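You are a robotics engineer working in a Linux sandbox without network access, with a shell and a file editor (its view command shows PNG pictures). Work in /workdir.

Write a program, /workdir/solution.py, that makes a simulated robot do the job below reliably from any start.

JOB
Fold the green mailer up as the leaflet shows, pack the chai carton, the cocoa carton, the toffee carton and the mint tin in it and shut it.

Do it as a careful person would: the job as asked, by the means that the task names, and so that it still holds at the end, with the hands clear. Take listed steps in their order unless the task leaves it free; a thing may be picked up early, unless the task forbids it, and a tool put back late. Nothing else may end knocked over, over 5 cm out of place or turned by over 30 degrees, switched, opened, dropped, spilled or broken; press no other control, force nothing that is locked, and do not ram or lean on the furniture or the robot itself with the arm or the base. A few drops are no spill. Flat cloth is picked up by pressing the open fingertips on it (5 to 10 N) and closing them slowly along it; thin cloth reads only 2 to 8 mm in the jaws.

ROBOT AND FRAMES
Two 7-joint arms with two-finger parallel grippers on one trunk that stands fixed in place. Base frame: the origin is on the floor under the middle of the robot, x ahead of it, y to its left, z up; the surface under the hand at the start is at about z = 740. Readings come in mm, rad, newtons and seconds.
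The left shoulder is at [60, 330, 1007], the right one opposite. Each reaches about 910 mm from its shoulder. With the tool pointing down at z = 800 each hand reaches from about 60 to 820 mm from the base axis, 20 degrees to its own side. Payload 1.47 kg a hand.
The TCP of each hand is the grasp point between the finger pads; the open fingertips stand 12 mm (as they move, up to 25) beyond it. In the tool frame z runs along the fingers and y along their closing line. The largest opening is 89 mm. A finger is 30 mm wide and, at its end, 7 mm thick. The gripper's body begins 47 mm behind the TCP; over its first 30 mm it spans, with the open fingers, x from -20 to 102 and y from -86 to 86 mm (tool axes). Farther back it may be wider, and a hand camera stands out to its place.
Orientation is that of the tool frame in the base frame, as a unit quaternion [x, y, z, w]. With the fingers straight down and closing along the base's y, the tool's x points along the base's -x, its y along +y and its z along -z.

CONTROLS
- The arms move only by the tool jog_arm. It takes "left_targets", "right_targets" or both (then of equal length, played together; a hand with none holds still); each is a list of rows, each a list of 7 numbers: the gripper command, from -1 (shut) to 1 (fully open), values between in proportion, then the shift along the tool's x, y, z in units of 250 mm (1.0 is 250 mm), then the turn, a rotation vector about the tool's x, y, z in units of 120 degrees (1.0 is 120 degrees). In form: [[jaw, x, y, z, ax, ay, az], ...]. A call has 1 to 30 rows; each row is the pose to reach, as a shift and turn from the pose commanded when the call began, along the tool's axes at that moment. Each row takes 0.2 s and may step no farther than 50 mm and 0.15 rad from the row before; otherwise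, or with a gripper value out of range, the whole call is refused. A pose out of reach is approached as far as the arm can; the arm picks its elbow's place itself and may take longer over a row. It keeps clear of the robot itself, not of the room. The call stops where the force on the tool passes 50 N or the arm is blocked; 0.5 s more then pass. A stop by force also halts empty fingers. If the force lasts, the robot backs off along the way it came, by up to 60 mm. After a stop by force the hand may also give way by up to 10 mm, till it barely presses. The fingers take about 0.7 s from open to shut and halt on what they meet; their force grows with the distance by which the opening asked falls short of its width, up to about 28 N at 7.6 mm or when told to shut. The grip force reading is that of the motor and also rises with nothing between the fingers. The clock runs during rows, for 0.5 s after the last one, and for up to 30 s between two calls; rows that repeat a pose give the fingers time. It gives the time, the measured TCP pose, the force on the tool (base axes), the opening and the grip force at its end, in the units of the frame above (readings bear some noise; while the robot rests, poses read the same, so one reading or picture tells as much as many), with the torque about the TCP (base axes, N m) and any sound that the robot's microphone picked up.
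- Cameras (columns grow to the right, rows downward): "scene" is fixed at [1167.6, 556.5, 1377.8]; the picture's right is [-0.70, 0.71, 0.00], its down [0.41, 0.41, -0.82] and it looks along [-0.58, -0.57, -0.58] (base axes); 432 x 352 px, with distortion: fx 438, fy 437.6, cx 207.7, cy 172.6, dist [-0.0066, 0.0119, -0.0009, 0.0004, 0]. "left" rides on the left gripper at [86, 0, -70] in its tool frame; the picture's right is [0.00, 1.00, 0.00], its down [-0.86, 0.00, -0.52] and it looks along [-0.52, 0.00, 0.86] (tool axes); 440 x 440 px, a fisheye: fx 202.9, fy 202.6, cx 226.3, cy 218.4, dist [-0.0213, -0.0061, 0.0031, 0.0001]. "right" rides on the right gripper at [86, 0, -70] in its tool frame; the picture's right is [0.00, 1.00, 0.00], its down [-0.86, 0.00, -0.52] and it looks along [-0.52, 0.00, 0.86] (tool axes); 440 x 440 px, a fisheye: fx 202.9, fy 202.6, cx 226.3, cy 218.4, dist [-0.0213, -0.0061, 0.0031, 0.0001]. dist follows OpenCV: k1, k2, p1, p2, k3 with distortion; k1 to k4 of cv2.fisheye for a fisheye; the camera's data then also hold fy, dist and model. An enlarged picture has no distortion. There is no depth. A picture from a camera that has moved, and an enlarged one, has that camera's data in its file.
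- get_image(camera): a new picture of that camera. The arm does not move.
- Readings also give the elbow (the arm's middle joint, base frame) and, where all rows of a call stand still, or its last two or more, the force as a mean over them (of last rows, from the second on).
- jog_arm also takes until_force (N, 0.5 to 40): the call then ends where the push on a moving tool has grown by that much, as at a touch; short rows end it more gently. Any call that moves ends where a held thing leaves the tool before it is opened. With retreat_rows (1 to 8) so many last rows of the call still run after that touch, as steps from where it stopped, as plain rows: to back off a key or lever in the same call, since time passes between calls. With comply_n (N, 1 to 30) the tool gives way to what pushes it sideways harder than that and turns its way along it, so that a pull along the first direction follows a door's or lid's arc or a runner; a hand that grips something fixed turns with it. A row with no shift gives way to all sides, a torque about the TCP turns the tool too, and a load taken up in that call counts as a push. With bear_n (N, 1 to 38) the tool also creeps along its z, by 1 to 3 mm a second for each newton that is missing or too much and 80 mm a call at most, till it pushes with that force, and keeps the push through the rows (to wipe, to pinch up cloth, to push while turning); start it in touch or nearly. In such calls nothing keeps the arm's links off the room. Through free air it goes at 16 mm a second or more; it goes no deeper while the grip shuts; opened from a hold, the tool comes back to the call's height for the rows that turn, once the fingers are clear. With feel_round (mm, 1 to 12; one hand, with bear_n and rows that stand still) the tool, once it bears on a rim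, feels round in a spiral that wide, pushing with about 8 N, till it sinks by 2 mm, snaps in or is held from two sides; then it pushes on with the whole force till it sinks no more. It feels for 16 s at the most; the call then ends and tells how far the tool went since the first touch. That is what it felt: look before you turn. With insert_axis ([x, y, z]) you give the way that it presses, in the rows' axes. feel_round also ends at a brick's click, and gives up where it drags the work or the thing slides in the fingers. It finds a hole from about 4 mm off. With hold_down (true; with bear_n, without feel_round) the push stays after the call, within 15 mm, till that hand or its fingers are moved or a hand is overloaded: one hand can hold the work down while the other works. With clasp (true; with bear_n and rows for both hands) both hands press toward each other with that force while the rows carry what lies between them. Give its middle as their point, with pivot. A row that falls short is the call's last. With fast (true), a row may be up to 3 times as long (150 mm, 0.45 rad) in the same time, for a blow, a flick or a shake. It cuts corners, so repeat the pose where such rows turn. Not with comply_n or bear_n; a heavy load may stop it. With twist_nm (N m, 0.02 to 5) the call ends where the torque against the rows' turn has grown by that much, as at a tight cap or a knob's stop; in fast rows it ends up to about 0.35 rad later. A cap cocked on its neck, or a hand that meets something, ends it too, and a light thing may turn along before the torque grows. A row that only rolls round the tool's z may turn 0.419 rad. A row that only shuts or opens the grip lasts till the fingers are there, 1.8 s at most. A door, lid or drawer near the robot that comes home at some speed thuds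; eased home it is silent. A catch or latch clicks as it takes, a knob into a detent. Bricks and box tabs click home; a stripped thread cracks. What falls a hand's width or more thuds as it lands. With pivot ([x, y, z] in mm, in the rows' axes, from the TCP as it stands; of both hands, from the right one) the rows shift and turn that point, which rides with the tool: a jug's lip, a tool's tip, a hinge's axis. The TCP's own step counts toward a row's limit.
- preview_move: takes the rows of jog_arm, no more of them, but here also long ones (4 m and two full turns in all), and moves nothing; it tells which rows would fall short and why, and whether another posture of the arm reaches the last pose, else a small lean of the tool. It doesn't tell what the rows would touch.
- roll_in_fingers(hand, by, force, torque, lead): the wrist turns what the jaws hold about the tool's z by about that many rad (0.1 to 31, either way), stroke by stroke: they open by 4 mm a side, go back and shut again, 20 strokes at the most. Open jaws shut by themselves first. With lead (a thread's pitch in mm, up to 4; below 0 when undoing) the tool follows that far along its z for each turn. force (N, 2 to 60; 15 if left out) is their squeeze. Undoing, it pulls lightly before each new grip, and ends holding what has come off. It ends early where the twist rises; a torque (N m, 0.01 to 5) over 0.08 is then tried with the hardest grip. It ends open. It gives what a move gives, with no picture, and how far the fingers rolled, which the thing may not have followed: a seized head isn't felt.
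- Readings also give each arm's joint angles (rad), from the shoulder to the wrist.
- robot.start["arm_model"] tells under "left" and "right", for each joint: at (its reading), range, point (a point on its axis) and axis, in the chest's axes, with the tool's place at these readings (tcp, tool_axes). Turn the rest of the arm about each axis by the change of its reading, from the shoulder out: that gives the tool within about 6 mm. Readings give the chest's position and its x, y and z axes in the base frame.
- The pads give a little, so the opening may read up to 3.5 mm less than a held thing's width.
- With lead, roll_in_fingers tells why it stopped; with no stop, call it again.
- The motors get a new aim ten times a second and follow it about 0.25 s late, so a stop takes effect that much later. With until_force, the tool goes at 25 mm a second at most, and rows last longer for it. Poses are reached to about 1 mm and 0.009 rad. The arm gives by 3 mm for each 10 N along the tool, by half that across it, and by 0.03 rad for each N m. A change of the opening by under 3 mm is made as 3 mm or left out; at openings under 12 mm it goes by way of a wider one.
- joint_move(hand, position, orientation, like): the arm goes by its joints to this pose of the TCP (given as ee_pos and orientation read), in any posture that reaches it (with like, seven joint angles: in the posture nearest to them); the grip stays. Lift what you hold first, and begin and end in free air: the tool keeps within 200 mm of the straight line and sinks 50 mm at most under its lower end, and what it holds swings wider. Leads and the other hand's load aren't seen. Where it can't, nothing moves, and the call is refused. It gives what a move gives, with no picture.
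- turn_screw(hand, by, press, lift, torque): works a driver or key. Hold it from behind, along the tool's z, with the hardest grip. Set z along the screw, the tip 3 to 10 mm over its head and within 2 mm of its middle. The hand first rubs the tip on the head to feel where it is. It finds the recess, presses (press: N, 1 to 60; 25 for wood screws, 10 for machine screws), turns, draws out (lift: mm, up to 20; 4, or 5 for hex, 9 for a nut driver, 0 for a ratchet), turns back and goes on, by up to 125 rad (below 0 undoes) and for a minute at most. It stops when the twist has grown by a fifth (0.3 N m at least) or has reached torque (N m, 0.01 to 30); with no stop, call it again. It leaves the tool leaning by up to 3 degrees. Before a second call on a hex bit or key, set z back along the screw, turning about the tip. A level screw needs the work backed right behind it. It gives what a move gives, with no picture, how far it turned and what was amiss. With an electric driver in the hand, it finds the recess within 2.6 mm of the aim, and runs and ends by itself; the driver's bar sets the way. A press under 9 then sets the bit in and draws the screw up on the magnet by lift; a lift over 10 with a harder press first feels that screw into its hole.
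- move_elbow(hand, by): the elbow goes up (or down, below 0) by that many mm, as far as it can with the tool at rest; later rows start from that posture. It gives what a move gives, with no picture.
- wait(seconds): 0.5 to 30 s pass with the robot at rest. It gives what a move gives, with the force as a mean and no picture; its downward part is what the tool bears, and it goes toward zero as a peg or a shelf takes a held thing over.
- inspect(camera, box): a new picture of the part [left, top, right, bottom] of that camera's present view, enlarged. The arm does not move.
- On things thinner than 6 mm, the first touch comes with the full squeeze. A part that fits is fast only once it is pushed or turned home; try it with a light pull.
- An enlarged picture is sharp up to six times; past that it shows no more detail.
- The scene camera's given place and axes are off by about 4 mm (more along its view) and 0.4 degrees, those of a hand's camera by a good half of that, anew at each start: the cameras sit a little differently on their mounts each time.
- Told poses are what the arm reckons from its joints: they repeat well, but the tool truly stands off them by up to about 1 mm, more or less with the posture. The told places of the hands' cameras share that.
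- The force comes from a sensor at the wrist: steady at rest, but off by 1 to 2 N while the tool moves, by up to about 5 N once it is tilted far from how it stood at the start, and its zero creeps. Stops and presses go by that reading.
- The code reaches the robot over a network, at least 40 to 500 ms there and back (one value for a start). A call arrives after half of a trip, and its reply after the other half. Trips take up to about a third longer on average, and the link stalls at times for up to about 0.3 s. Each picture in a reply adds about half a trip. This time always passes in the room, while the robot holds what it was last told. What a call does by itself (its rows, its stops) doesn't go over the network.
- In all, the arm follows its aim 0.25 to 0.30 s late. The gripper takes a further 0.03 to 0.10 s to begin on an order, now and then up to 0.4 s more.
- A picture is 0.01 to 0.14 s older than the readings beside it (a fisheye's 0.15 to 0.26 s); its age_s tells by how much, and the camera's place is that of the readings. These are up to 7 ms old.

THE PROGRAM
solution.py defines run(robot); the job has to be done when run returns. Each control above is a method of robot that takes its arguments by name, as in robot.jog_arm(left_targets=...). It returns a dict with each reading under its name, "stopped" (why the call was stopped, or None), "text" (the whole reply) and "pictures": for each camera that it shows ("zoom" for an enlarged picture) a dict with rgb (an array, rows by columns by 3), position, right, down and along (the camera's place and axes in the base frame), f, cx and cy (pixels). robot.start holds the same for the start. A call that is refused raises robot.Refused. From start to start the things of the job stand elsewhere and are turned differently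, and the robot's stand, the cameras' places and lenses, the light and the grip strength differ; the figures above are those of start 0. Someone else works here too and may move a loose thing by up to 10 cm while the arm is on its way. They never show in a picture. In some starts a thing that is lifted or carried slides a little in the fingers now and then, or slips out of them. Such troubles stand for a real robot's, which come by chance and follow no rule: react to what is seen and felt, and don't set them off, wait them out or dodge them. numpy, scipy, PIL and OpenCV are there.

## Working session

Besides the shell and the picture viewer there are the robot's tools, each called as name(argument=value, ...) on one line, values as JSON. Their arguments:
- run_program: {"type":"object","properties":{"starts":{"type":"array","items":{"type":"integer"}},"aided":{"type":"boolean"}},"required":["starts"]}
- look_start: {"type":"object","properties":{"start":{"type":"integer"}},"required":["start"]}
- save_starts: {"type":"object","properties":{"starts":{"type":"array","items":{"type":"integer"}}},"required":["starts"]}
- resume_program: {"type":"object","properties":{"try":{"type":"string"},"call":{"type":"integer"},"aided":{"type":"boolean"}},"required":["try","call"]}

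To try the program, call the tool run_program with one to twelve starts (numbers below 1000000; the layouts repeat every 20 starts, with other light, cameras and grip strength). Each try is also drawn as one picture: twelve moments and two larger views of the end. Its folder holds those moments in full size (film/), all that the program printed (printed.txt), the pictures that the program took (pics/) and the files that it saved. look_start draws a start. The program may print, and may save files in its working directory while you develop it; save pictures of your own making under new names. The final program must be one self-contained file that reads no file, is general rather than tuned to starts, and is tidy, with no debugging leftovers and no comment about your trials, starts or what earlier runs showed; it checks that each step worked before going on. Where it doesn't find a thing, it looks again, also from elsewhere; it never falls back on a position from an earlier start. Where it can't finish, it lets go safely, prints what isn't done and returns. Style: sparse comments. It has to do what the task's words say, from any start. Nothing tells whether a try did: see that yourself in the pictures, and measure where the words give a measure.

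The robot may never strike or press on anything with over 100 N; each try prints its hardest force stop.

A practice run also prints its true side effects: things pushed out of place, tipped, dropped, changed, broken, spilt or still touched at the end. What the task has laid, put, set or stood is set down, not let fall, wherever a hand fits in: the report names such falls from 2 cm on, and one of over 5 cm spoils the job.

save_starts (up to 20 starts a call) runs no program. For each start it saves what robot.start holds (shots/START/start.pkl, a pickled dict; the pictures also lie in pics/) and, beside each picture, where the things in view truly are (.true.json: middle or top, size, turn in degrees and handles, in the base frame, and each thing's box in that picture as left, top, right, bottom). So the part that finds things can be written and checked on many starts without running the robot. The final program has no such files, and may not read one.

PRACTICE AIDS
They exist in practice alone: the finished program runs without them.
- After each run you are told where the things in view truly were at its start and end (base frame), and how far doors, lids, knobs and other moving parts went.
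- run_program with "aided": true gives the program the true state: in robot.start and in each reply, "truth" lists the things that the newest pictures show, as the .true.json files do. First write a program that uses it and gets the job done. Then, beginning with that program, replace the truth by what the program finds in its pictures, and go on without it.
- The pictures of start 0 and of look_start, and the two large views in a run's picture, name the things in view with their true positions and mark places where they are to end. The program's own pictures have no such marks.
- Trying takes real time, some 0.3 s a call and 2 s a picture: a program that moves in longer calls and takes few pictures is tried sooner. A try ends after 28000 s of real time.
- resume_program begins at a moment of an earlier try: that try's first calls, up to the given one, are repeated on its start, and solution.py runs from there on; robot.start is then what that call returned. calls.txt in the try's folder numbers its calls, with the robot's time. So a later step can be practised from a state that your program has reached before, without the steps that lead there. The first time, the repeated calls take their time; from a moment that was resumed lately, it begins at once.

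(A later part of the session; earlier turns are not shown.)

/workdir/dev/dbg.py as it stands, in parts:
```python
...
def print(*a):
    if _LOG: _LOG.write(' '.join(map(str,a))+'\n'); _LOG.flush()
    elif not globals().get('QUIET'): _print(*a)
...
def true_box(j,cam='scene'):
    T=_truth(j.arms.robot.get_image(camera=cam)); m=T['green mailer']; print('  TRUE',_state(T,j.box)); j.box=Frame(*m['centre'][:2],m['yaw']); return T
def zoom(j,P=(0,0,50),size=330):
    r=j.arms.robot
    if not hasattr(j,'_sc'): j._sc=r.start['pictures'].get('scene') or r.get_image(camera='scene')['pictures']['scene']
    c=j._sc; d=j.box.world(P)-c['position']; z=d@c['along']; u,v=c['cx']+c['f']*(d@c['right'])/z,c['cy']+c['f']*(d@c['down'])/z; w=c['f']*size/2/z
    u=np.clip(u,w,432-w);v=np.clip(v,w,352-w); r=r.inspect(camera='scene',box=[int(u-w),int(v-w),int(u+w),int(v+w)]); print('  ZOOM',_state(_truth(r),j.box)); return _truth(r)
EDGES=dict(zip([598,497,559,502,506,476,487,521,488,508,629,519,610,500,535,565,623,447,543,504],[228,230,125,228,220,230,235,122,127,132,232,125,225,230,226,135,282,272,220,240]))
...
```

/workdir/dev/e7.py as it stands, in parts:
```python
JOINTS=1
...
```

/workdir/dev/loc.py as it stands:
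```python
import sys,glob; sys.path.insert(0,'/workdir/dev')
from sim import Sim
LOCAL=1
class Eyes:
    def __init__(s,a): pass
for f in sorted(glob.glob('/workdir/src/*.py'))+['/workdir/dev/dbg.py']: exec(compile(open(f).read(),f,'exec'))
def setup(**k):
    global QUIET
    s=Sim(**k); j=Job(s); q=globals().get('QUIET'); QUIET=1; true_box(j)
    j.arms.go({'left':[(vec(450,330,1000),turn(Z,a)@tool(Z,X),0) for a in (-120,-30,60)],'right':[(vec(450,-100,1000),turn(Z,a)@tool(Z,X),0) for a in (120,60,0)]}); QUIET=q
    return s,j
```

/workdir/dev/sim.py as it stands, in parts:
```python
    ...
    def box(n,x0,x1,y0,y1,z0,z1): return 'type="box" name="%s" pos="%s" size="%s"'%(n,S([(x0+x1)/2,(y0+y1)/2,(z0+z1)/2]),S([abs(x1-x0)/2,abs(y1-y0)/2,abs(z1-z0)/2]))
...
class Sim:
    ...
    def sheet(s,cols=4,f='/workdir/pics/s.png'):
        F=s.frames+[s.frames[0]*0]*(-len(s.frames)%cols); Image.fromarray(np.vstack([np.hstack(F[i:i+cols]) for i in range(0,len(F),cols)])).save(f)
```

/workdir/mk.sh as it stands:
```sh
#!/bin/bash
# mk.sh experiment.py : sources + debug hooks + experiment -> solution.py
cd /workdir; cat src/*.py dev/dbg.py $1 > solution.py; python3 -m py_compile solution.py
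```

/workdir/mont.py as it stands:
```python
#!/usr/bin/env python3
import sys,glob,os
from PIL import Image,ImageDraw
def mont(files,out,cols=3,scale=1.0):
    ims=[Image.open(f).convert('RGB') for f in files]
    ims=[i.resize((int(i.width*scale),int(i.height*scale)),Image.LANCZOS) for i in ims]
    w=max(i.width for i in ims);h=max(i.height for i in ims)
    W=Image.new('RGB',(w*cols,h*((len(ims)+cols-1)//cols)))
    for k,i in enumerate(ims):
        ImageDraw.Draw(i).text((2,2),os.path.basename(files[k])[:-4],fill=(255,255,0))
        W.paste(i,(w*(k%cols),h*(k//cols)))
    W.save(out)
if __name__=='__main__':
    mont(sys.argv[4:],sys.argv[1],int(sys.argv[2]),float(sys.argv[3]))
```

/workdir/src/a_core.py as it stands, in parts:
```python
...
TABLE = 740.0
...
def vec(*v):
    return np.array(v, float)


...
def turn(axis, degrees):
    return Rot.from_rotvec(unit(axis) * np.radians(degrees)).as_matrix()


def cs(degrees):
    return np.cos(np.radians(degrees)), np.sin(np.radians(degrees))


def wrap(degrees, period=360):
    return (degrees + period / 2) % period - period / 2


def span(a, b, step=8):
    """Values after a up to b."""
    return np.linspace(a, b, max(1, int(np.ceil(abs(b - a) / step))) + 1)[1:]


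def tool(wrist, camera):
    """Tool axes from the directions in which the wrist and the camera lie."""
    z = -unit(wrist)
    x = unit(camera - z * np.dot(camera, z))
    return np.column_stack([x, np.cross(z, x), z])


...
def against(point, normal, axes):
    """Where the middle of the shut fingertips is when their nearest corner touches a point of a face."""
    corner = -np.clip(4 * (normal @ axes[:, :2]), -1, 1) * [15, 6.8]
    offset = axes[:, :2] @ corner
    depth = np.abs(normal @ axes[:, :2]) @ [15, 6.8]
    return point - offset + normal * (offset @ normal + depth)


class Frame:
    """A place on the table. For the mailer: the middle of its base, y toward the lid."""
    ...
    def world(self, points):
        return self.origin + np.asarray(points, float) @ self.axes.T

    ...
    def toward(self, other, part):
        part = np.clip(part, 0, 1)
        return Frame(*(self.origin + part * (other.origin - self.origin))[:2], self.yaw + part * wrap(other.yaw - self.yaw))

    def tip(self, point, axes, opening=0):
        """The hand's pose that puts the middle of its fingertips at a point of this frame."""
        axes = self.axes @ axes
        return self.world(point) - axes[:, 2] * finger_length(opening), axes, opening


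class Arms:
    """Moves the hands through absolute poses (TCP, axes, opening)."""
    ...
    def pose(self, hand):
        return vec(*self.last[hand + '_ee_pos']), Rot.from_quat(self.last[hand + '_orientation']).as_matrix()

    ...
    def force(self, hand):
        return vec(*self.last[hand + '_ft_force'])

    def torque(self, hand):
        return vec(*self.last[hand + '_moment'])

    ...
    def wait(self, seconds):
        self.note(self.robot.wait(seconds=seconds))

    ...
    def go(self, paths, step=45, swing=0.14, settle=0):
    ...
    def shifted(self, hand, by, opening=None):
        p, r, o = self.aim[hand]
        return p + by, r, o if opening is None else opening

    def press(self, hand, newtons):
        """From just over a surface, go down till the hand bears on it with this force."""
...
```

View /workdir/pics/m.png

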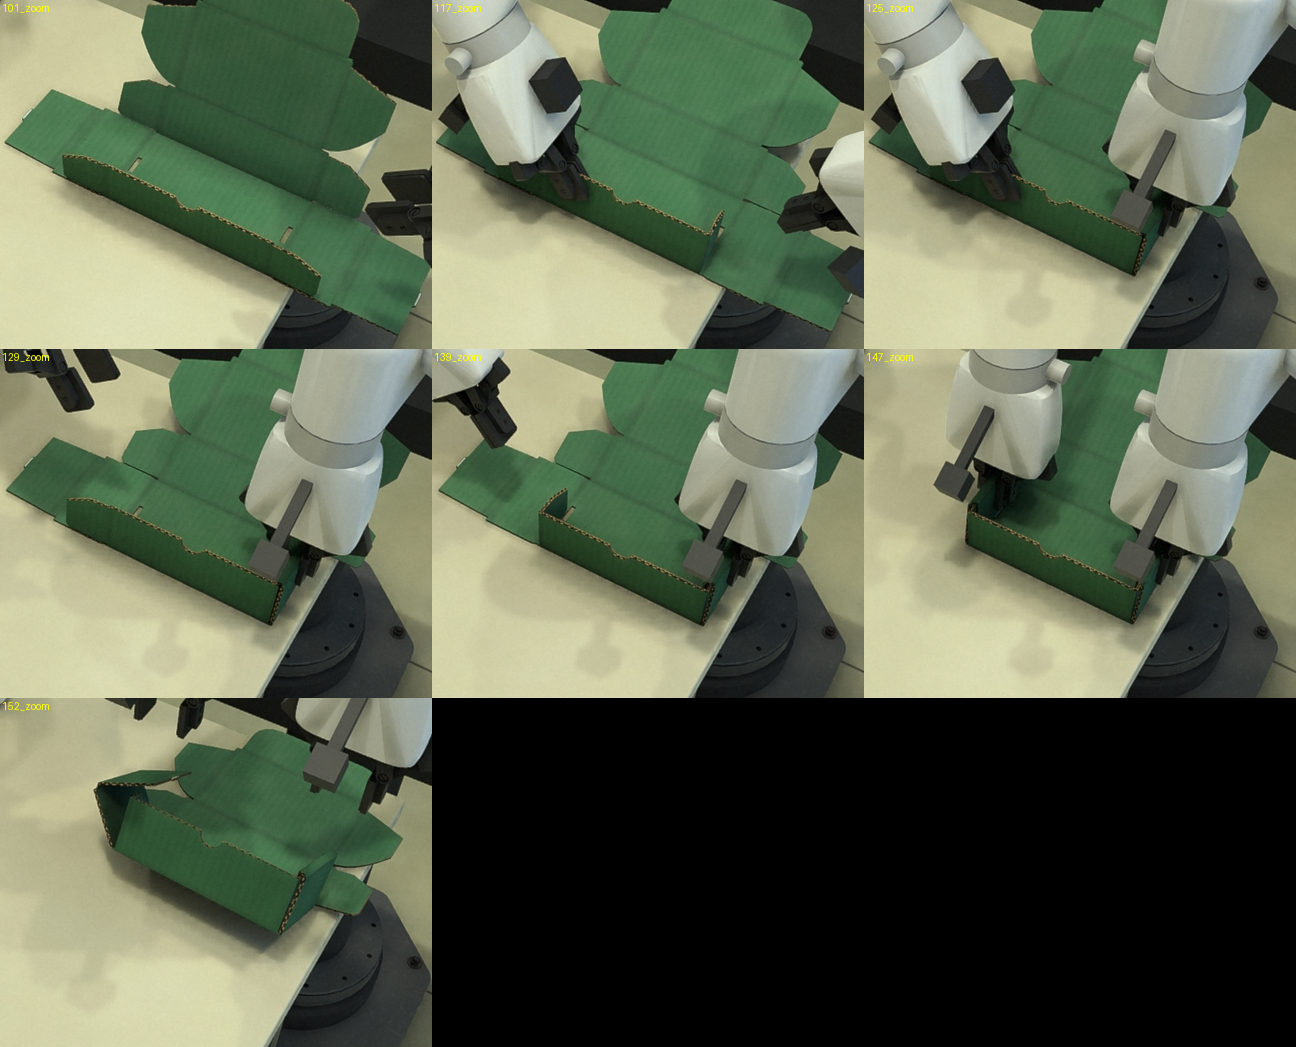

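```bash
cd /workdir && cp src/d_fold.py dev/old_fold_v1.py
cat > src/d_fold.py <<'E'


# The mailer is worked with its lid toward the robot: side +1 (its +x) is the left hand's.
HAND = {1: 'left', -1: 'right'}
UPRIGHT = tool(Z, -Y)
FRONT, BACK = -1, 1


def on_wall(end, angle, opening=0, back=0, outward=0, lift=0, roll=0):
    """A pinch on the front wall from its free edge, or on the back wall from between ear and wing."""
    wall = turn(X, end * angle)
    x, along, camera = (73, turn(Z, 33) @ X, -Y) if end == BACK else (32, -Y, -X)
    point = vec(0, 51.6 * end, 1.5 + lift) + wall @ (vec(x, (31 + outward) * end, 0) + back * along)
    return point, wall @ turn(along, roll) @ tool(along, camera), opening


def on_side(side, opening=0, lift=0):
    return vec(84.9 * side, 0, 22 + lift), UPRIGHT, opening


def astride(side, x, z, lean, opening=55, pad=1):
    """Open fingers across a side flap, by the place of the inner (1) or outer (-1) pad's tip."""
    c, s = cs(lean)
    half = pad * opening / 2
    return vec(side * (x + half * c), 0, z - half * s), tool(vec(side * s, 0, c), -Y), opening


class Job:
    def __init__(self, robot):
        self.arms = Arms(robot)
        self.eyes = Eyes(self.arms)
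        self.box = None

    def move(self, side, *tips, **how):
        self.arms.go({HAND[side]: [self.box.tip(*t) for t in tips]}, **how)

    def rise(self, side, by=90):
        self.arms.go({HAND[side]: [self.arms.shifted(HAND[side], by * Z)]})

    def slide(self, shift):
        """Drag the flat blank under the fingertips; it follows them about half of the way."""
        shift = shift * min(1, 110 / np.linalg.norm(shift))
        start = Frame(*(self.box.origin - shift / 2)[:2], 90)
        self.arms.go({'left': [start.tip(h * Z, UPRIGHT, 40) for h in (60, 4)]})
        self.arms.press('left', 5)
        self.arms.go({'left': [self.arms.shifted('left', 2 * shift)]}, step=20)
        self.rise(1, 60)

    def spin(self, degrees):
        """Turn the flat blank by pushing on the side of its tuck flap."""
        pivot = vec(0, -35, 0)
        arm = vec(np.sign(degrees) * 98, 228, 0) - pivot
        spots = [self.box.world(pivot + turn(Z, a) @ arm) for a in (0, *span(0, degrees))]
        path = [Frame(*spot[:2], 90) for spot in spots]
        self.arms.go({'left': [path[0].tip(h * Z, UPRIGHT) for h in (60, 10)]})
        self.arms.go({'left': [f.tip(Z, UPRIGHT) for f in path]}, step=15)
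        self.rise(1, 60)

    def raise_wall(self, end, middle):
        """Pinch a wall where it overhangs the table and overfold it; it is then held upright with the blank at middle."""
        start = self.box
        roll, outward = (-12, -8) if end == BACK else (0, 0)
        self.move(1, on_wall(end, 0, 24, 66, outward, 60, roll), on_wall(end, 0, 24, 66, outward, 0, roll),
                  on_wall(end, 0, 24, 10, roll=roll))
        self.move(1, on_wall(end, 0, 24, roll=roll), on_wall(end, 0, 10, roll=roll), on_wall(end, 0), step=10, settle=3)
        self.arms.go({'left': [start.toward(middle, (a - 50) / 70).tip(*on_wall(end, a, lift=2 * cs(1.4 * a)[1]))
                               for a in span(0, 128, 6)]})
        self.box = middle
        zero = self.moment(end)
        for angle in span(131, 152, 3):
            self.move(1, on_wall(end, angle, lift=(130 - angle) / 4))
            print('moment', self.moment(end) - zero)
            if abs(self.moment(end) - zero) > (.55 if end == BACK else .9):
                break
        self.arms.wait(8)
        self.move(1, *[on_wall(end, a, lift=.5) for a in span(angle, 90)])

    def moment(self, end):
        """The left hand's torque about a wall's crease."""
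        arm = (self.arms.pose('left')[0] - self.box.world([0, 51.6 * end, 1.5])) / 1000
        return (self.arms.torque('left') + np.cross(arm, self.arms.force('left'))) @ self.box.axes[:, 0]

    def carry(self, side, grip, goal):
        point, axes, opening = grip
        path = [self.box.toward(goal, u).tip(point + Z, axes, opening) for u in span(0, 1, .1)]
        self.arms.go({HAND[side]: [*path, goal.tip(*grip)]})
        self.box = goal

    def fold_ear(self, side, end, stand):
        wall = turn(X, end * stand)

        def at(angle, gap=0, back=0):
            c, s = cs(angle)
            out, ahead = (np.interp(angle, [0, 90, 150], v) for v in ([1, .85, .2], [0, 0, -.27 if end == BACK else .1]))
            axes = tool(vec(side * out, ahead, 1), -Y)
            normal = wall @ vec(side * s, 0, -c)
            point = vec(85 * side, 51.6 * end, 1.5) + wall @ vec(side * 39 * c, end * 14, 39 * s)
            return against(point + (1.5 + gap) * normal, normal, axes) - back * axes[:, 2], axes

        self.move(side, at(-12, 10, 110), at(-12, 10), *map(at, span(-12, 160)))
        self.arms.wait(4)
        self.move(side, *map(at, span(160, 80, 12)), at(80, 10), at(80, 20, 120))

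    def roll_side(self, side, grip, tipping):
        """Raise a side flap from below and roll it over the ears.

        Where the table is under the flap, the other hand first tips the box by some degrees."""
        def tipped(by, point, axes, opening):
            edge, tilt = vec(-89 * side, 0, 0), turn(Y, -side * by)
            return self.box.tip(edge + tilt @ (point - edge), tilt @ axes, opening)

        worker, holder = HAND[side], HAND[-side]
        self.move(side, astride(side, 250, 210, 50))
        self.arms.go({holder: [tipped(by, *grip) for by in span(0, tipping)]}, swing=.1)
        self.arms.go({worker: [tipped(tipping, *astride(side, x, z, 90)) for x, z in ((250, 30), (240, -50), (172, -50))]})
        paths = {worker: [], holder: []}
        for angle in span(-27, 108, 6):
            c, s = cs(angle)
            lean = np.clip(115 - angle, 50, 90)
            by = max(0, tipping + lean - 90)
            paths[worker].append(tipped(by, *astride(side, 88.2 + 87 * c, 1.5 + 87 * s, lean)))
            paths[holder].append(tipped(by, *grip))
        self.arms.go(paths, step=15)
        over = [(42, 50, 55), (42, 30, 55), (40, 15, 50), (32, 5, 44), (22, 0, 37)]
        self.move(side, *[astride(side, 90.5, *key, -1) for key in over], step=5, swing=.1)
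        self.move(side, *[astride(side, 90.5, z, 0, opening, -1) for z, opening in ((21, 30), (30, 14))], step=2)
        self.move(side, on_side(side, 5, 9), step=2, settle=2)
        for lift in (5, 2, -1, -4):
            self.move(side, on_side(side, 5, lift), step=2)
E
cat > dev/e8.py <<'E'
def fold(j,E):
    j.raise_wall(FRONT,j.box); j.carry(1,on_wall(FRONT,88),Frame(490,E-82,60))
    j.move(1,on_wall(FRONT,88,30),on_wall(FRONT,88,30),on_wall(FRONT,88,30,120))
    true_box(j); zoom(j)
    j.move(1,(vec(165,110,150),tool(vec(1,.2,.8),vec(0,-1,0)),24))
    j.raise_wall(BACK,Frame(480,E-75,90)); zoom(j)
    for end in (BACK,FRONT): j.fold_ear(-1,end,90 if end>0 else 85)
    zoom(j)
    j.roll_side(-1,on_wall(BACK,90,lift=.5),40); zoom(j)
    j.move(-1,on_side(-1,0,-2))
    j.move(1,on_wall(BACK,88,24),on_wall(BACK,88,24),on_wall(BACK,88,24,100),on_wall(BACK,88,24,130,lift=20))
    zoom(j)
    for end in (BACK,FRONT): j.fold_ear(1,end,86)
    j.roll_side(1,on_side(-1,0,-2),0); zoom(j)
    for s in (1,-1): j.move(s,on_side(s,36),on_side(s,36),on_side(s,36,150))
def run(robot):
    j=Job(robot); T=true_box(j); E=EDGES[int(T['green mailer']['centre'][0])]
    try:
        j.arms.go({'left':[(vec(450,200,1000),turn(Z,a)@tool(Z,X),40) for a in (-120,-60,0)],'right':[(vec(400,-300,1090),turn(Z,a)@tool(Z,X),0) for a in (120,60,0)]})
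        for i in range(8):
            true_box(j); spin=wrap(180-j.box.yaw)
            if abs(spin)>14:
                shift=vec(520,E-110,TABLE)-j.box.world([0,-35,0])
                if np.linalg.norm(shift)>45: j.slide(shift)
                else: j.spin(spin)
            else:
                shift=vec(np.clip(j.box.origin[0],470,520),E-68,TABLE)-j.box.origin
                if abs(shift[0])>25 or abs(shift[1])>7: j.slide(shift)
                else: break
        fold(j,E)
    except Failed as e: print('FAILED',e)
    true_box(j); zoom(j)
E
cat > /tmp/t.py <<'E'
exec(open('/workdir/dev/loc.py').read()); exec(open('/workdir/dev/e8.py').read())
E=int(sys.argv[1]); JOINTS=1
s,j=setup(c=(500,E-68),yaw=180,edge=E,mu=(.35,.6)); zoom=lambda j:0
s.view=[(-60,25,520,(0,0,70))]; s.every=26
try: fold(j,E)
except Failed as e: print(e)
s.sheet(6)
E
sed -i 's/(vec(450,330,1000),turn(Z,a)@tool(Z,X),0) for a in (-120,-30,60)/(vec(450,200,1000),turn(Z,a)@tool(Z,X),0) for a in (-120,-60,0)/; s/vec(450,-100,1000)/vec(400,-300,1090)/' dev/loc.py
python3 /tmp/t.py 230 | cut -c1-230
```

```text
t9 |L 32,-93,2 o24 q-0.1,1.1,-0.4,1.9,1.4,2.0,-1.4 |    
t11 |L 32,-82,1 o3 q | M -0,1,2 -180 t0    Lpadn|fw:28 Lpadp|fw:28
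t16 |L 32,-33,26 o3 F0,-1,2 q1.2,0.6,-0.7,2.1,-0.2,1.0,0.7 | M -0,-0,2 180 t0 fw=128   
t16 |L 32,-30,24 o3 F0,-1,6 q | fw=134   
moment 0.029264691593466285
t17 |L 32,-29,23 o3 F-0,-1,9 q | fw=137 lfe=-4 rfe=-4   
moment 0.08753965402209951
t17 |L 32,-27,21 o3 F-0,-0,11 q | fw=140 lfe=-8 rfe=-8   
moment 0.15354110288648265
t18 |L 32,-26,20 o3 F0,-0,15 T-15,1,-1 q | fw=144 lfe=-14 rfe=-14   
moment 0.30535362705897434
t19 |L 32,-25,19 o3 F-0,1,18 T-21,-2,3 q | fw=147 lfe=-25 rfe=-25   
moment 0.37519367534220577
t19 |L 32,-24,17 o3 F-0,2,19 T-31,-1,2 q | fw=150 lfe=-41 rfe=-41   
moment 0.3442056099237016
t20 |L 32,-24,16 o3 F-0,-5,29 T-73,11,6 q | fw=153 lfe=-49 rfe=-49   Lbody|bw:3
moment 0.641436217964741
t28 |L F-0,1,23 T-23,-2,0 q |    Lbody|bw:3
t30 |L 32,-52,33 o3 q0.8,0.2,-0.5,2.4,0.2,0.6,0.2 | fw=90 lfe=-4 rfe=-4   
t35 |L -52,13,33 o3 F-0,0,1 q0.4,0.4,-0.1,2.0,0.0,0.8,-1.8 | M 10,14,2 60 t0 fw=88   
t36 |L 32,-57,152 o30 q0.4,0.3,-0.1,1.8,0.0,1.1,-1.8 |    
  TRUE M -0,-0,2 60 t0 fw=87 lfe=-3 rfe=-3
t39 |L 165,110,150 o24 q-0.1,0.4,-0.4,1.8,0.7,1.7,-1.2 | fw=86   
t41 |L 81,88,2 o24 q-0.4,1.0,-0.1,2.0,1.2,1.8,-1.6 | lfe=-2 rfe=-2   
t43 |L 73,83,2 o3 q | M -0,-1,3 60 t2 row=-5 rwt=-2   Lcam|riw:0 Lpadn|bw:18 Lpadn|rbe:10 Lpadp|bw:19 Lpadp|rbe:10
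t48 |L 49,77,27 o3 F1,-1,4 T-16,-7,3 q0.0,0.7,-0.3,2.0,1.0,1.6,1.1 | M 1,12,2 90 t0 bw=128 riw=-5 rwt=-5   Lcam|riw:0
t49 |L 73,30,24 o3 F-0,-0,9 q | bw=134   Lbody|rwt:0
moment -0.06939030776363603
t49 |L 73,29,23 o3 F1,0,15 T10,21,7 q | bw=137 lbe=-4 row=-8   Lbody|rwt:0
moment -0.1688581581914292
t50 |L 73,28,22 o3 F-1,1,5 T-30,9,-8 q | bw=140 lbe=-9 row=-11   Lbody|rfe:0 Lbody|rwt:0
moment -0.2808348447452157
t51 |L 74,26,20 o3 F-0,0,20 T3,36,-5 q | bw=143 lbe=-15 rfe=-5 row=-14   Lbody|rfe:0 Lbody|rwt:0
moment -0.4812839433554058
t51 |L 74,25,19 o3 F0,1,24 T-4,43,-7 q | M 0,-0,3 90 t1 bw=146 lbe=-26 row=-16   
moment -0.7431754125958168
t59 q | lbe=-29   Lbody|rfe:0 Lbody|rwt:0
t61 |L 73,52,33 o3 q-0.0,0.3,-0.2,2.4,1.2,1.2,0.4 | bw=90 lbe=-4 riw=-3 row=-6 rwt=-3   
t67 |L 74,52,33 o3 F3,1,-0 |R -64,9,11 o0 F-3,-1,-0 q0.7,0.6,-0.0,1.8,0.6,0.8,0.2 | lbe=134 llw=82 low=-2 lid=-11   Rbody|llw:10 Rconn|llw:1 Rpadn|lbe:2 Rpadp|low:1
t68 |L F6,2,-1 T-11,5,-30 |R -55,22,11 o0 F-5,-2,2 T9,-38,14 q | M -0,2,3 89 t1 lbe=155 llw=119 lid=-15 rfe=-3   Rconn|llw:5 Rpadp|base:3
t72 q |    Rconn|llw:4
t75 |L 73,52,33 o3 |R -197,27,102 o0 q0.1,0.1,0.3,2.4,1.1,0.7,-0.5 | M -0,0,3 90 t1 fw=84 lbe=86 llw=59 lid=-1   Rbody|llw:1 Rconn|llw:3
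t81 |L 74,51,33 o3 F5,-2,-1 T-24,-4,22 |R -56,-23,15 o0 F-5,1,2 T17,-32,27 q0.9,0.6,-0.2,1.8,0.4,0.5,0.5 | M 2,-1,3 91 t1 lfe=155 llw=127 lid=-14   Rbody|llw:3 Rconn|llw:5 Rpadn|lfe:3
t85 q | fw=82   Rconn|llw:4
t88 |L 73,52,33 o3 |R -197,-29,105 o0 q0.1,0.3,0.3,2.2,1.0,0.7,-0.4 | M 0,-0,2 90 t1 lbe=78 lfe=86 llw=64 low=-0 lid=-3   Rbody|llw:2 Rconn|llw:3 Rpadp|lbe:1
t89 |R -268,-0,189 o55 q-0.1,-0.0,0.2,2.3,1.1,1.1,-0.6 |    
t91 |L 98,52,36 o3 q-0.4,0.9,-0.1,2.0,1.1,1.9,0.1 | M 20,0,55 90 t41 bw=85   
t93 |R -161,0,108 o55 q0.1,0.2,0.3,2.3,1.3,0.7,-0.7 |    
t99 |L 75,51,33 o3 F7,1,-1 |R -81,-0,64 o55 F-7,-1,2 q-0.1,0.3,-0.1,2.4,1.1,1.2,0.4 0.3,0.5,0.3,2.1,1.4,0.6,-0.7 | M 2,-1,3 90 t1 bw=89 lbe=90 lfe=90 liw=9 llw=149 low=90 lwt=37 lid=-22 rfe=-1   Rpadn|liw:15 Rribn|liw:0
t103 |L 73,52,32 o3 F2,1,-5 T-16,-19,-17 |R -71,1,37 o37 F5,-4,49 T256,-23,-25 q0.9,0.6,-0.2,1.7,0.2,0.8,0.7 | M 0,1,1 90 t0 liw=68 llw=134 lwt=66 lid=-10 force  Rbody|llw:2 Rconn|llw:48 Rpadp|low:3
force
```

View /workdir/pics/s.png

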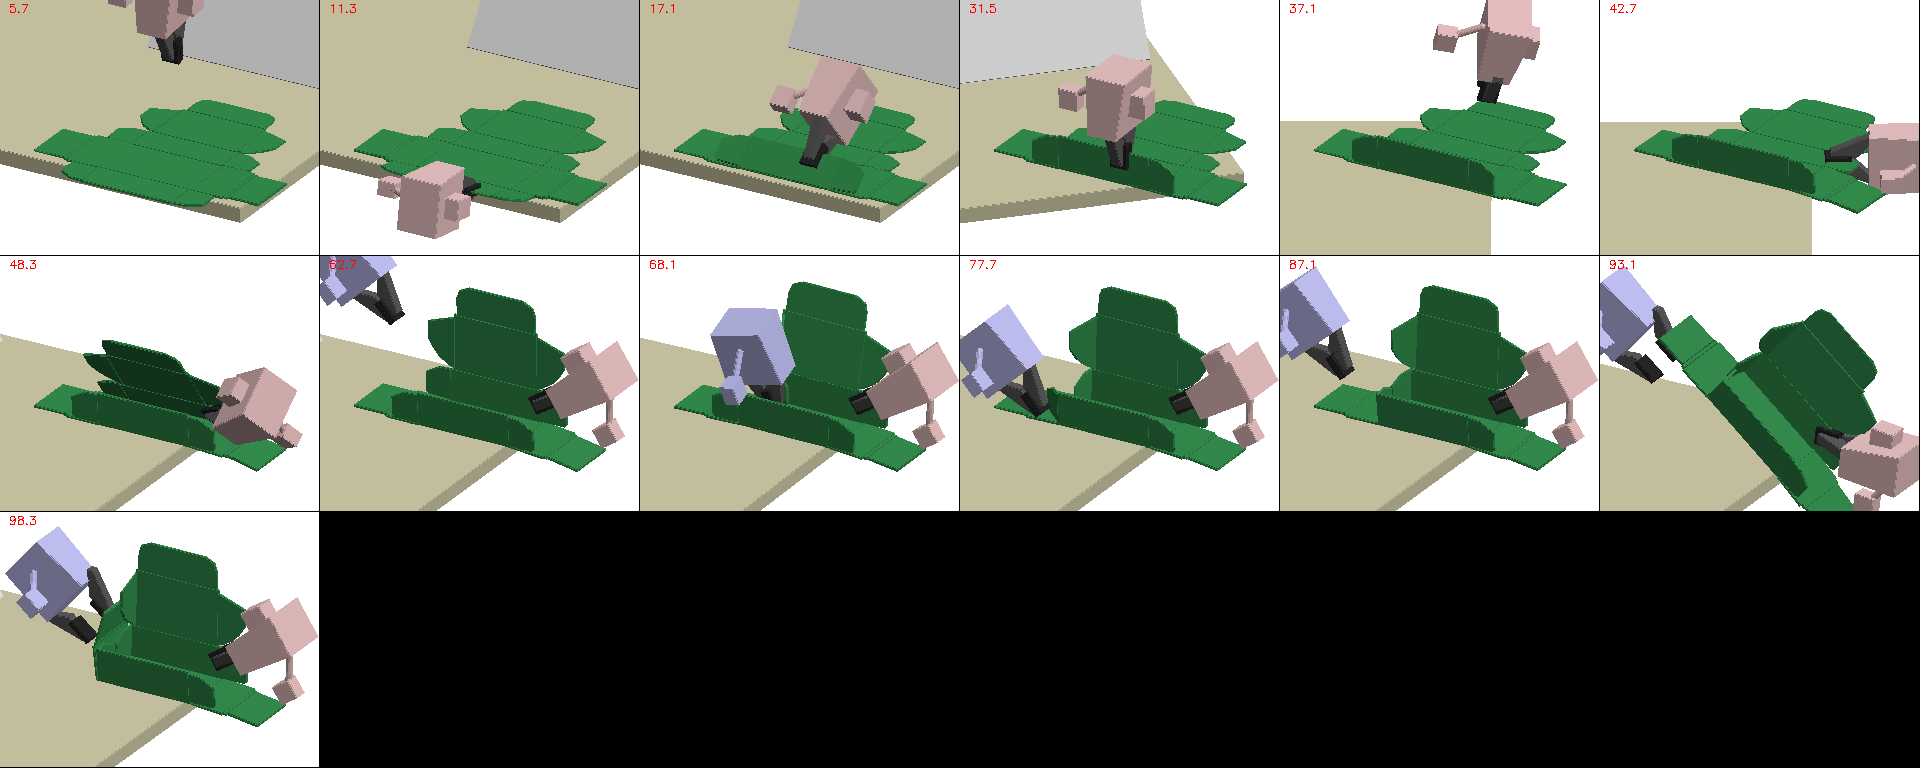

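```bash
cd /workdir && python3 - <<'E'
s=open('src/d_fold.py').read()
s=s.replace('''            out, ahead = (np.interp(angle, [0, 90, 150], v) for v in ([1, .85, .2], [0, 0, -.27 if end == BACK else .1]))
''','''            leans = ([1.5, 1.4, .9, .2], [0, -.45, -.4, -.42]) if end == BACK else ([1, 1, .85, .2], [0, 0, 0, .05])
            out, ahead = (np.interp(angle, [0, 50, 90, 150], v) for v in leans)
''')
s=s.replace("end * 14, 39 * s)","22 if end == BACK else -15, 39 * s)")
s=s.replace("vec(84.9 * side, 0, 22 + lift)","vec(84.9 * side, -7, 22 + lift)").replace("(x + half * c), 0, z - half","(x + half * c), -7, z - half")
open('src/d_fold.py','w').write(s)
E
sed -i 's/s.every=26/s.every=0; zoom=lambda j:s.snap()/' /tmp/t.py
python3 /tmp/t.py 230 | cut -c1-230 | sed 's/ q[-0-9., ]*|/ |/' | tail -n +42
```

```text
t75 |R -203,-2,102 o0 | fw=84 lbe=88   
t81 |L F0,-2,0 T-12,-4,30 |R -56,-23,16 o0 F-0,2,1 | M 1,-2,2 91 t0 lfe=155   Rpadn|lfe:2
t85 |    
t88 |L |R -198,-29,105 o0 | M 0,-0,2 90 t0 lbe=79 lfe=86 llw=-3 lid=-2   Rpadp|lbe:1
t89 |R -268,-7,189 o55 |    
t91 |L 98,52,36 o3 | M 19,0,55 90 t40 bw=85   
t93 |R -161,-7,108 o55 |    
t99 |L 73,52,33 o3 F1,0,-0 |R -79,-7,63 o55 F-1,0,1 | M 1,-0,2 90 t0 bw=90 lbe=90 lfe=90 liw=23 llw=-1 low=90 lwt=30 lid=-0 rfe=-1   Rpadn|liw:1 Rribn|liw:0
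t103 |R -72,-7,23 o37 F-0,0,2 | liw=72 lwt=74   Rpadp|low:2
t105 |R -83,-7,30 o15 F1,0,-1 | M -1,-0,4 90 t2 liw=94 lwt=78   
t106 |L 73,52,33 o3 F4,1,2 T-6,22,-0 |R -85,-7,30 o9 F-4,-1,-2 T-7,22,15 | liw=91 lwt=90  ['click'] 
t107 |L F1,3,-1 |R -85,-7,27 o9 F-1,-3,1 T-3,0,-32 |    
t108 |R -85,-7,25 o9 F-0,-2,4 T0,0,-39 | M 0,1,2 90 t0    
t109 |L F0,-1,-2 T-10,-35,-12 |R F-1,3,9 T-8,-3,39 |    
t109 |L F-0,1,-1 |R -85,-7,23 o9 F-0,-3,17 T4,-1,-44 |    
t110 |R F0,-2,12 T2,1,-72 |    
t112 |L 182,55,123 o24 |R -85,-7,20 o9 F-0,1,-0 T0,1,20 | bw=86 row=-3   Lcam|riw:0
t118 |L 82,11,21 o0 F2,-0,1 |R -85,-7,19 o9 F-3,0,-1 T-0,16,13 | M -0,-1,4 90 t2 rbe=103   Lpadp|rbe:3
t120 |L 54,24,18 o0 F-0,-2,1 |R F0,3,-0 T6,2,36 | M -0,1,3 91 t2 rbe=156   
t124 |    
t127 |L 203,-0,104 o0 |R | rbe=87   
t133 |L 56,-23,16 o0 F0,2,1 | M 0,-0,3 89 t1 rfe=158 riw=-1   Lpadn|rbe:3 Lpadp|rfe:3
t137 |    
t139 |L 198,-29,104 o0 |R | M 0,1,3 90 t1 rbe=78 rfe=88 rwt=-1   Lpadn|rbe:1
t140 |L 268,-7,189 o55 |    
t141 |    
t143 |L 172,-7,-77 o55 |    
t148 |L 79,-7,63 o55 F1,-0,1 | rbe=90 riw=25 row=89 rwt=32   Lpadp|riw:1 Lribp|riw:1
t152 |L 72,-7,23 o37 F-0,-0,2 | riw=72 rwt=74   Lpadn|row:2
t154 |L 83,-7,30 o15 F-1,-0,0 | riw=94 rwt=79   
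t155 |L 85,-7,30 o9 F1,-1,-3 T-1,-19,15 |R F-0,1,3 T-1,-30,-2 | riw=90 rwt=90  ['click'] 
t156 |L 85,-7,27 o9 F0,-2,-0 T1,1,37 |R F-0,2,-0 |    
t157 |L 85,-7,25 o9 F1,1,4 T1,1,-40 |R F0,-2,-1 T22,1,2 | M -0,2,3 90 t1 rfe=90   
t157 |L F2,-1,13 T-0,2,42 |R F1,2,-1 |    
t158 |L 85,-7,23 o9 F3,-1,17 T-0,3,42 |    
t160 |L 85,-7,172 o36 |    
t162 |R -85,-7,172 o36 |    
```

```bash
cd /workdir && sed -i 's/span(131, 152, 3)/span(131, 146, 3)/' src/d_fold.py && ./mk.sh dev/e8.py
```

```text
(no output)
```

run_program(starts=[4,7], aided=true)

```text
start 4: the program ran to its end; ended at 212 s after 91 calls; force stops 0; side effects: none; picture: runs/019_start4/film.png
truly, at the start (base frame, mm): green mailer middle [506.0, 83.0, 741.0], turned 177.0 degrees; chai carton middle [814.0, 161.0, 751.0], turned 113.0 degrees; green mailer inside top [505.0, 79.0, 743.0], turned 177.0 degrees; cocoa carton middle [710.0, -47.0, 750.0], turned 23.0 degrees; toffee carton middle [791.0, -142.0, 750.0], turned 22.0 degrees; mint tin middle [798.0, 66.0, 749.0], turned 85.0 degrees; leaflet middle [541.0, -317.0, 873.0], turned -179.0 degrees; green mailer tuck flap middle [494.0, -152.0, 741.0], turned to -0.0 degrees (shut 90.0, open 0.0); green mailer right lid wing middle [400.0, -72.0, 741.0], turned to 0.0 degrees (shut 90.0, open 0.0); green mailer lid middle [498.0, -77.0, 741.0], turned to -0.0 degrees (shut 90.0, open 0.0); green mailer right back ear middle [394.0, 9.0, 741.0], turned to 0.0 degrees (shut 90.0, open 0.0); green mailer back wall middle [502.0, 2.0, 741.0], turned to -0.0 degrees (shut 90.0, open 0.0); green mailer right front ear middle [402.0, 167.0, 741.0], turned to -0.0 degrees (shut 90.0, open 0.0); green mailer left lid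 wing middle [596.0, -82.0, 741.0], turned to 0.0 degrees (shut 90.0, open 0.0); green mailer front wall middle [509.0, 163.0, 741.0], turned to 0.0 degrees (shut 90.0, open 0.0); green mailer right outer wall middle [388.0, 88.0, 741.0], turned to -0.0 degrees (shut 90.0, open 0.0)
truly, at the end (base frame, mm): green mailer middle [580.0, 105.0, 790.0], turned 53.0 degrees; chai carton middle [814.0, 161.0, 751.0], turned 113.0 degrees; green mailer inside top [578.0, 106.0, 787.0], turned 53.0 degrees; cocoa carton middle [710.0, -47.0, 750.0], turned 23.0 degrees; toffee carton middle [791.0, -142.0, 750.0], turned 22.0 degrees; mint tin middle [798.0, 66.0, 749.0], turned 85.0 degrees; green mailer left front ear middle [515.0, 47.0, 832.0], turned to 88.8 degrees (shut 90.0, open 0.0); green mailer left inner wall middle [472.0, 63.0, 812.0], turned to 70.3 degrees (shut 90.0, open 0.0); green mailer front wall middle [574.0, 109.0, 852.0], turned to 81.0 degrees (shut 90.0, open 0.0); green mailer left wall top middle [468.0, 34.0, 807.0], turned to 33.6 degrees (shut 90.0, open 0.0); green mailer left outer wall middle [498.0, 33.0, 798.0], turned to 52.1 degrees (shut 90.0, open 0.0); green mailer right inner wall middle [591.0, 243.0, 817.0], turned to 15.3 degrees (shut 90.0, open 0.0); green mailer left back ear middle [492.0, 64.0, 764.0], turned to 86.6 degrees (shut 90.0, open 0.0); green mailer right front ear middle [618.0, 183.0, 832.0], turned to 88.3 degrees (shut 90.0, open 0.0); green mailer right lid wing middle [532.0, 249.0, 761.0], turned to 68.4 degrees (shut 90.0, open 0.0); green mailer right wall top middle [619.0, 231.0, 807.0], turned to 37.6 degrees (shut 90.0, open 0.0)
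truly, parts that move: green mailer tuck flap turns from 90 (shut) to 0 (open) degrees: -0 at the start, -0 to 0.1 on the way, 0 at the end; green mailer right lid wing turns from 90 (shut) to 0 (open) degrees: 0 at the start, 0 to 116.3 on the way, 68.4 at the end; green mailer lid turns from 90 (shut) to 0 (open) degrees: -0 at the start, -1.4 to 0.7 on the way, -1.4 at the end; green mailer right back ear turns from 90 (shut) to 0 (open) degrees: 0 at the start, -2 to 167.1 on the way, 93.7 at the end; green mailer back wall turns from 90 (shut) to 0 (open) degrees: -0 at the start, -0 to 137.6 on the way, 87.7 at the end; green mailer right front ear turns from 90 (shut) to 0 (open) degrees: -0 at the start, -23 to 153.5 on the way, 88.3 at the end; green mailer left lid wing turns from 90 (shut) to 0 (open) degrees: 0 at the start, -1.5 to 0.2 on the way, -1.4 at the end; green mailer front wall turns from 90 (shut) to 0 (open) degrees: 0 at the start, 0 to 146.4 on the way, 81 at the end

start 7: the program ran to its end; ended at 48 s after 22 calls; force stops 0; side effects: none; picture: runs/019_start7/film.png
truly, at the start (base frame, mm): green mailer middle [521.0, -86.0, 741.0], turned 30.0 degrees; chai carton middle [881.0, -280.0, 751.0], turned -121.0 degrees; green mailer inside top [519.0, -82.0, 743.0], turned 30.0 degrees; cocoa carton middle [799.0, -17.0, 750.0], turned 133.0 degrees; toffee carton middle [817.0, -117.0, 750.0], turned 93.0 degrees; mint tin middle [719.0, -222.0, 749.0], turned -20.0 degrees; green mailer lid middle [442.0, 52.0, 741.0], turned to -0.0 degrees (shut 90.0, open 0.0); green mailer tuck flap middle [405.0, 118.0, 741.0], turned to -0.0 degrees (shut 90.0, open 0.0); green mailer right lid wing middle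 [527.0, 102.0, 741.0], turned to 0.0 degrees (shut 90.0, open 0.0); green mailer back wall middle [481.0, -16.0, 741.0], turned to -0.0 degrees (shut 90.0, open 0.0); leaflet middle [499.0, -416.0, 873.0], turned 179.0 degrees; green mailer left lid wing middle [357.0, 4.0, 741.0], turned to 0.0 degrees (shut 90.0, open 0.0); green mailer right back ear middle [575.0, 36.0, 741.0], turned to 0.0 degrees (shut 90.0, open 0.0); green mailer left back ear middle [389.0, -71.0, 741.0], turned to 0.0 degrees (shut 90.0, open 0.0); green mailer left inner wall middle [364.0, -176.0, 741.0], turned to -0.0 degrees (shut 90.0, open 0.0); green mailer left front ear middle [468.0, -208.0, 741.0], turned to -0.0 degrees (shut 90.0, open 0.0)
truly, at the end (base frame, mm): green mailer middle [506.0, 23.0, 742.0], turned 42.0 degrees; chai carton middle [881.0, -280.0, 751.0], turned -121.0 degrees; green mailer inside top [504.0, 26.0, 743.0], turned 42.0 degrees; cocoa carton middle [799.0, -17.0, 750.0], turned 133.0 degrees; toffee carton middle [817.0, -117.0, 750.0], turned 93.0 degrees; mint tin middle [719.0, -222.0, 749.0], turned -20.0 degrees; leaflet middle [499.0, -416.0, 873.0], turned 179.0 degrees; green mailer left front ear middle [480.0, -108.0, 742.0], turned to 0.0 degrees (shut 90.0, open 0.0); green mailer left inner wall middle [372.0, -99.0, 742.0], turned to -0.0 degrees (shut 90.0, open 0.0); green mailer left wall top middle [395.0, -78.0, 742.0], turned to 0.0 degrees (shut 90.0, open 0.0); green mailer left outer wall middle [419.0, -56.0, 742.0], turned to -0.0 degrees (shut 90.0, open 0.0); green mailer front wall middle [560.0, -37.0, 742.0], turned to 0.2 degrees (shut 90.0, open 0.0); green mailer left back ear middle [374.0, 9.0, 742.0], turned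 to 0.4 degrees (shut 90.0, open 0.0); green mailer back wall middle [452.0, 83.0, 742.0], turned to -0.2 degrees (shut 90.0, open 0.0); green mailer left lid wing middle [326.0, 75.0, 742.0], turned to 0.3 degrees (shut 90.0, open 0.0); green mailer right front ear middle [639.0, 36.0, 742.0], turned to 0.8 degrees (shut 90.0, open 0.0)
truly, parts that move: green mailer lid turns from 90 (shut) to 0 (open) degrees: -0 at the start, -0.3 to -0 on the way, -0.3 at the end; green mailer tuck flap turns from 90 (shut) to 0 (open) degrees: -0 at the start, -1.2 to -0 on the way, -1.2 at the end; green mailer right lid wing turns from 90 (shut) to 0 (open) degrees: 0 at the start, 0 to 0 on the way, 0 at the end; green mailer back wall turns from 90 (shut) to 0 (open) degrees: -0 at the start, -0.2 to -0 on the way, -0.2 at the end; green mailer left lid wing turns from 90 (shut) to 0 (open) degrees: 0 at the start, 0 to 0.3 on the way, 0.3 at the end; green mailer right back ear turns from 90 (shut) to 0 (open) degrees: 0 at the start, 0 to 0.3 on the way, 0.3 at the end; green mailer left back ear turns from 90 (shut) to 0 (open) degrees: 0 at the start, 0 to 0.4 on the way, 0.4 at the end; green mailer left inner wall turns from 90 (shut) to 0 (open) degrees: -0 at the start, -0 to -0 on the way, -0 at the end
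```

```bash
cd /workdir; set -- $(ls -d runs/* | tail -2); cut -c1-220 $1/log.txt; echo; grep -E "TRUE|ZOOM|FAIL|\['" $2/log.txt | cut -c1-220;  python3 mont.py pics/m.png 4 1 $1/pics/*zoom.png
```

```text
  TRUE M 506,83,741 177 t0 
t6 |L 62,-114,236 o39 F1,-0,-0 |R 86,388,325 o0 | M 0,0,1 177 t0    
  TRUE M 0,0,1 177 t0 
t8 |L -2,35,4 o40 F0,-1,-0 |    
t9 |L -1,34,3 o40 F1,-0,0 |    
t10 |L F2,-1,4 | M -0,1,1 177 t0    
t12 |L 6,-103,3 o40 F-1,1,3 | M -1,-43,1 177 t0    
t14 |L 6,-104,61 o40 |    
  TRUE M -1,-43,2 177 t0 
t16 |L -1,13,4 o40 |    
t17 |L -0,13,3 o40 |    
t18 |L F2,-0,4 |    
t19 |L 1,-38,3 o40 F-0,1,4 | M -0,-14,1 177 t0    
t20 |L 3,-39,61 o40 F0,-1,-0 |    
  TRUE M -0,-14,2 177 t0 
t22 |L 0,6,4 o40 F0,-1,-0 |    
t23 |L -0,6,3 o40 |    
t24 |L F2,-1,4 |    
t25 |L 1,-18,3 o40 F1,1,4 | M -1,-6,1 177 t0    
t26 |L 1,-18,62 o40 |    
  TRUE M -1,-6,2 177 t0 
t30 |L 33,-93,2 o24 F1,-0,-0 |    
t33 |L 32,-83,1 o3 F1,-2,0 |    
t38 |L 32,-33,27 o3 F1,-0,5 T3,-27,4 | M -1,-1,2 177 t0 fw=128   
t40 |L 32,-30,25 o3 F2,-1,6 | M -1,-2,1 178 t0 fw=134   
moment 0.049386903126444004
t40 |L 32,-29,24 o3 F1,-2,6 | M -1,-2,1 177 t0 fw=137   
moment 0.134327062076286
t41 |L 32,-28,23 o3 F3,-1,8 | M -1,-2,1 178 t0 fw=140 lfe=-5 rfe=-5   
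moment 0.19410970253025198
t42 |L 32,-27,21 o3 F2,-1,11 T6,-2,18 | fw=142 lfe=-10 rfe=-10   
moment 0.36414319183674326
t43 |L 32,-26,20 o3 F4,-2,14 | fw=145 lfe=-16 rfe=-16   
moment 0.6052612767712091
t52 |L 32,-26,19 o3 F3,-1,11 | lfe=-23 rfe=-23   
t54 |L 32,-52,34 o3 F-0,-1,2 T6,38,2 | M 0,0,2 177 t0 fw=90 lfe=-10 rfe=-10   
t59 |L -42,5,34 o3 F1,-1,6 T31,-19,-1 | M 21,10,2 60 t0 fw=88   
t62 |L 32,-57,153 o30 | M -0,-1,2 60 t0    
  TRUE M -0,-1,2 60 t0 fw=87 lfe=-10 rfe=-10
  ZOOM M 0,0,2 60 t0 fw=87 lfe=-10 rfe=-10
t65 |L 165,110,150 o24 |    
t68 |L 82,88,2 o24 |    
t71 |L 72,82,2 o3 F-0,-0,1 |    
t76 |L 49,79,26 o3 F-0,0,2 | M 2,14,1 90 t0 bw=128 row=-4   
t77 |L 72,31,24 o3 F-1,0,4 | M 0,0,1 90 t0 bw=134   
moment 0.0040199999999999125
t78 |L 73,30,23 o3 F1,2,6 T-31,5,0 | bw=136   
moment -0.3767599999999999
t79 |L 73,28,23 o4 F0,4,12 T-75,3,1 | M 0,-1,2 90 t0    
moment -1.0679800000000006
t88 |L 73,27,22 o4 F1,3,11 T-62,-1,9 | M 0,-1,2 90 t1 rbe=-2   
t90 |L 73,53,32 o3 | M -0,1,2 90 t0 bw=90 rbe=-0   
  ZOOM M -0,1,2 90 t0 bw=90 fw=86 rfe=-10 row=-2
t97 |R -63,10,16 o0 F-1,0,-0 | lbe=131 row=-2   
t99 |R -54,23,17 o0 F-0,-1,-0 | lbe=154   
t103 | M -0,1,2 89 t0    
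t106 |R -203,-1,102 o0 F-1,1,-0 | M -0,1,2 90 t0    
t113 |L 73,52,33 o3 |R -55,-23,16 o0 F-0,1,0 | M 1,-1,2 91 t0 fw=79 lbe=89 lfe=156   
t117 |    
t120 |R -198,-28,104 o0 | M 0,0,2 90 t0    
  ZOOM M 0,0,2 90 t0 bw=90 rfe=-10 row=-2
t122 |R -268,-6,189 o55 |    
t125 |L 98,52,36 o3 | M 22,0,57 90 t40    
t127 |R -161,-7,108 o55 |    
t134 |L 75,52,32 o3 F3,0,-0 |R -80,-7,64 o56 F-3,-0,1 | M 2,-1,2 91 t0 lfe=90 liw=12 low=90 lwt=28   
t138 |L 72,52,33 o3 F-1,0,0 |R -71,-7,22 o37 F-0,0,1 | M 0,0,2 90 t0 liw=82 lwt=62   
t141 |R -83,-6,30 o14 F1,0,-2 | M -1,-0,5 90 t2 liw=114 lwt=57   
t142 |L 73,51,33 o3 F-1,-0,2 T-20,21,0 |R -85,-6,30 o9 F0,0,-3 T1,19,10 | liw=120   
t143 |L 72,52,32 o3 F-1,-1,-1 |R -85,-6,27 o9 F0,1,0 | M 0,0,3 90 t2 lwt=60   
t144 |R -84,-7,26 o9 F0,1,4 T24,6,17 | M 0,0,3 90 t1    
t146 |R -84,-8,25 o10 F-1,3,7 T28,10,21 | M 1,0,2 90 t1    
t147 |R -84,-8,24 o10 F-2,4,11 T24,13,25 | M 1,0,2 90 t0    
  ZOOM M 1,0,2 90 t0 lbe=90 lfe=90 liw=120 low=90 lwt=60 row=-2
t148 |R F-1,3,8 T22,10,24 |    
t151 |L 181,55,123 o24 | M 1,-2,2 90 t0    
  ZOOM M 1,-2,2 90 t0 bw=91 fw=80 lbe=90 lfe=90 liw=119 low=90 lwt=60
t158 |L 81,10,21 o0 F2,0,-0 |R -85,-9,24 o9 F-0,1,7 | M 0,-3,2 89 t0 rbe=107   
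t161 |L 54,25,17 o0 F-0,-1,-0 | rbe=167   
t166 |    
t169 |L 203,-1,104 o0 |    
t175 |L 56,-23,16 o0 F4,-0,1 T13,22,-16 |R -88,-10,24 o10 F-5,1,8 T19,3,31 | M -3,-2,3 91 t1 rbe=98 rfe=154   
t180 | M -2,-2,3 90 t1    
t183 |L 199,-28,104 o0 |R -84,-8,24 o9 F0,1,6 | M 1,-1,2 90 t0    
t184 |L 267,-7,189 o55 | M 1,-1,2 90 t1    
t185 |    
t188 |L 173,-7,-78 o55 | M 1,-2,2 90 t1    
t193 |L 82,-9,67 o58 F5,-1,5 T3,24,-3 |R -88,-10,23 o9 F-5,2,8 T17,21,7 | M -3,-3,1 89 t0 rbe=92 rfe=91 riw=7 row=90 rwt=11   
t197 |L 72,-9,29 o43 F5,1,11 T17,-6,-12 | riw=22 rwt=67   
t200 |L 84,-7,30 o34 F3,-1,0 |R -85,-9,23 o9 F-1,0,6 | M 0,-1,2 90 t1 riw=29   
t201 |    
t202 |L 86,-8,28 o34 F3,-1,2 T13,19,-4 | M 0,-1,1 90 t0    
t204 |L 86,-8,27 o34 F4,-1,4 |    
t205 |L 86,-8,25 o34 F5,2,9 T14,18,-6 | M -1,-1,1 90 t0 riw=32   
t206 |L F5,4,15 |    
  ZOOM M -1,-1,1 90 t0 lbe=90 lfe=90 liw=119 low=90 lwt=60 rbe=94 rfe=91 riw=32 row=90 rwt=68
t209 |L 85,-7,171 o36 | M 0,-2,2 90 t0 bw=88 fw=81 rlw=116   
t211 |R -85,-7,172 o36 | M -40,-100,50 53 t70 lbe=87 liw=70 low=52 lwt=34 rfe=88 riw=15 rlw=68 rwt=38   
  TRUE M -40,-100,50 53 t70 fw=81 lbe=87 lfe=89 liw=70 low=52 lwt=34 rfe=88 riw=15 rlw=68 rwt=38
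  ZOOM M 0,0,50 53 t70 fw=81 lbe=87 lfe=89 liw=70 low=52 lwt=34 rfe=88 riw=15 rlw=68 rwt=38

  TRUE M 521,-86,741 30 t0 
  TRUE M 0,0,1 30 t0 
  TRUE M 29,77,2 30 t0 
  TRUE M 9,24,2 31 t0 
t46 |L -220,-209,16 o0 |   ['left hand out of reach, approached as far as the arm can: row 1 (row 1: the arm would meet the other arm; short by 14.0 mm and 0.0 rad)'] 
FAILED a pose was out of reach
  TRUE M 3,2,2 42 t0 
  ZOOM M 0,0,2 42 t0 
```

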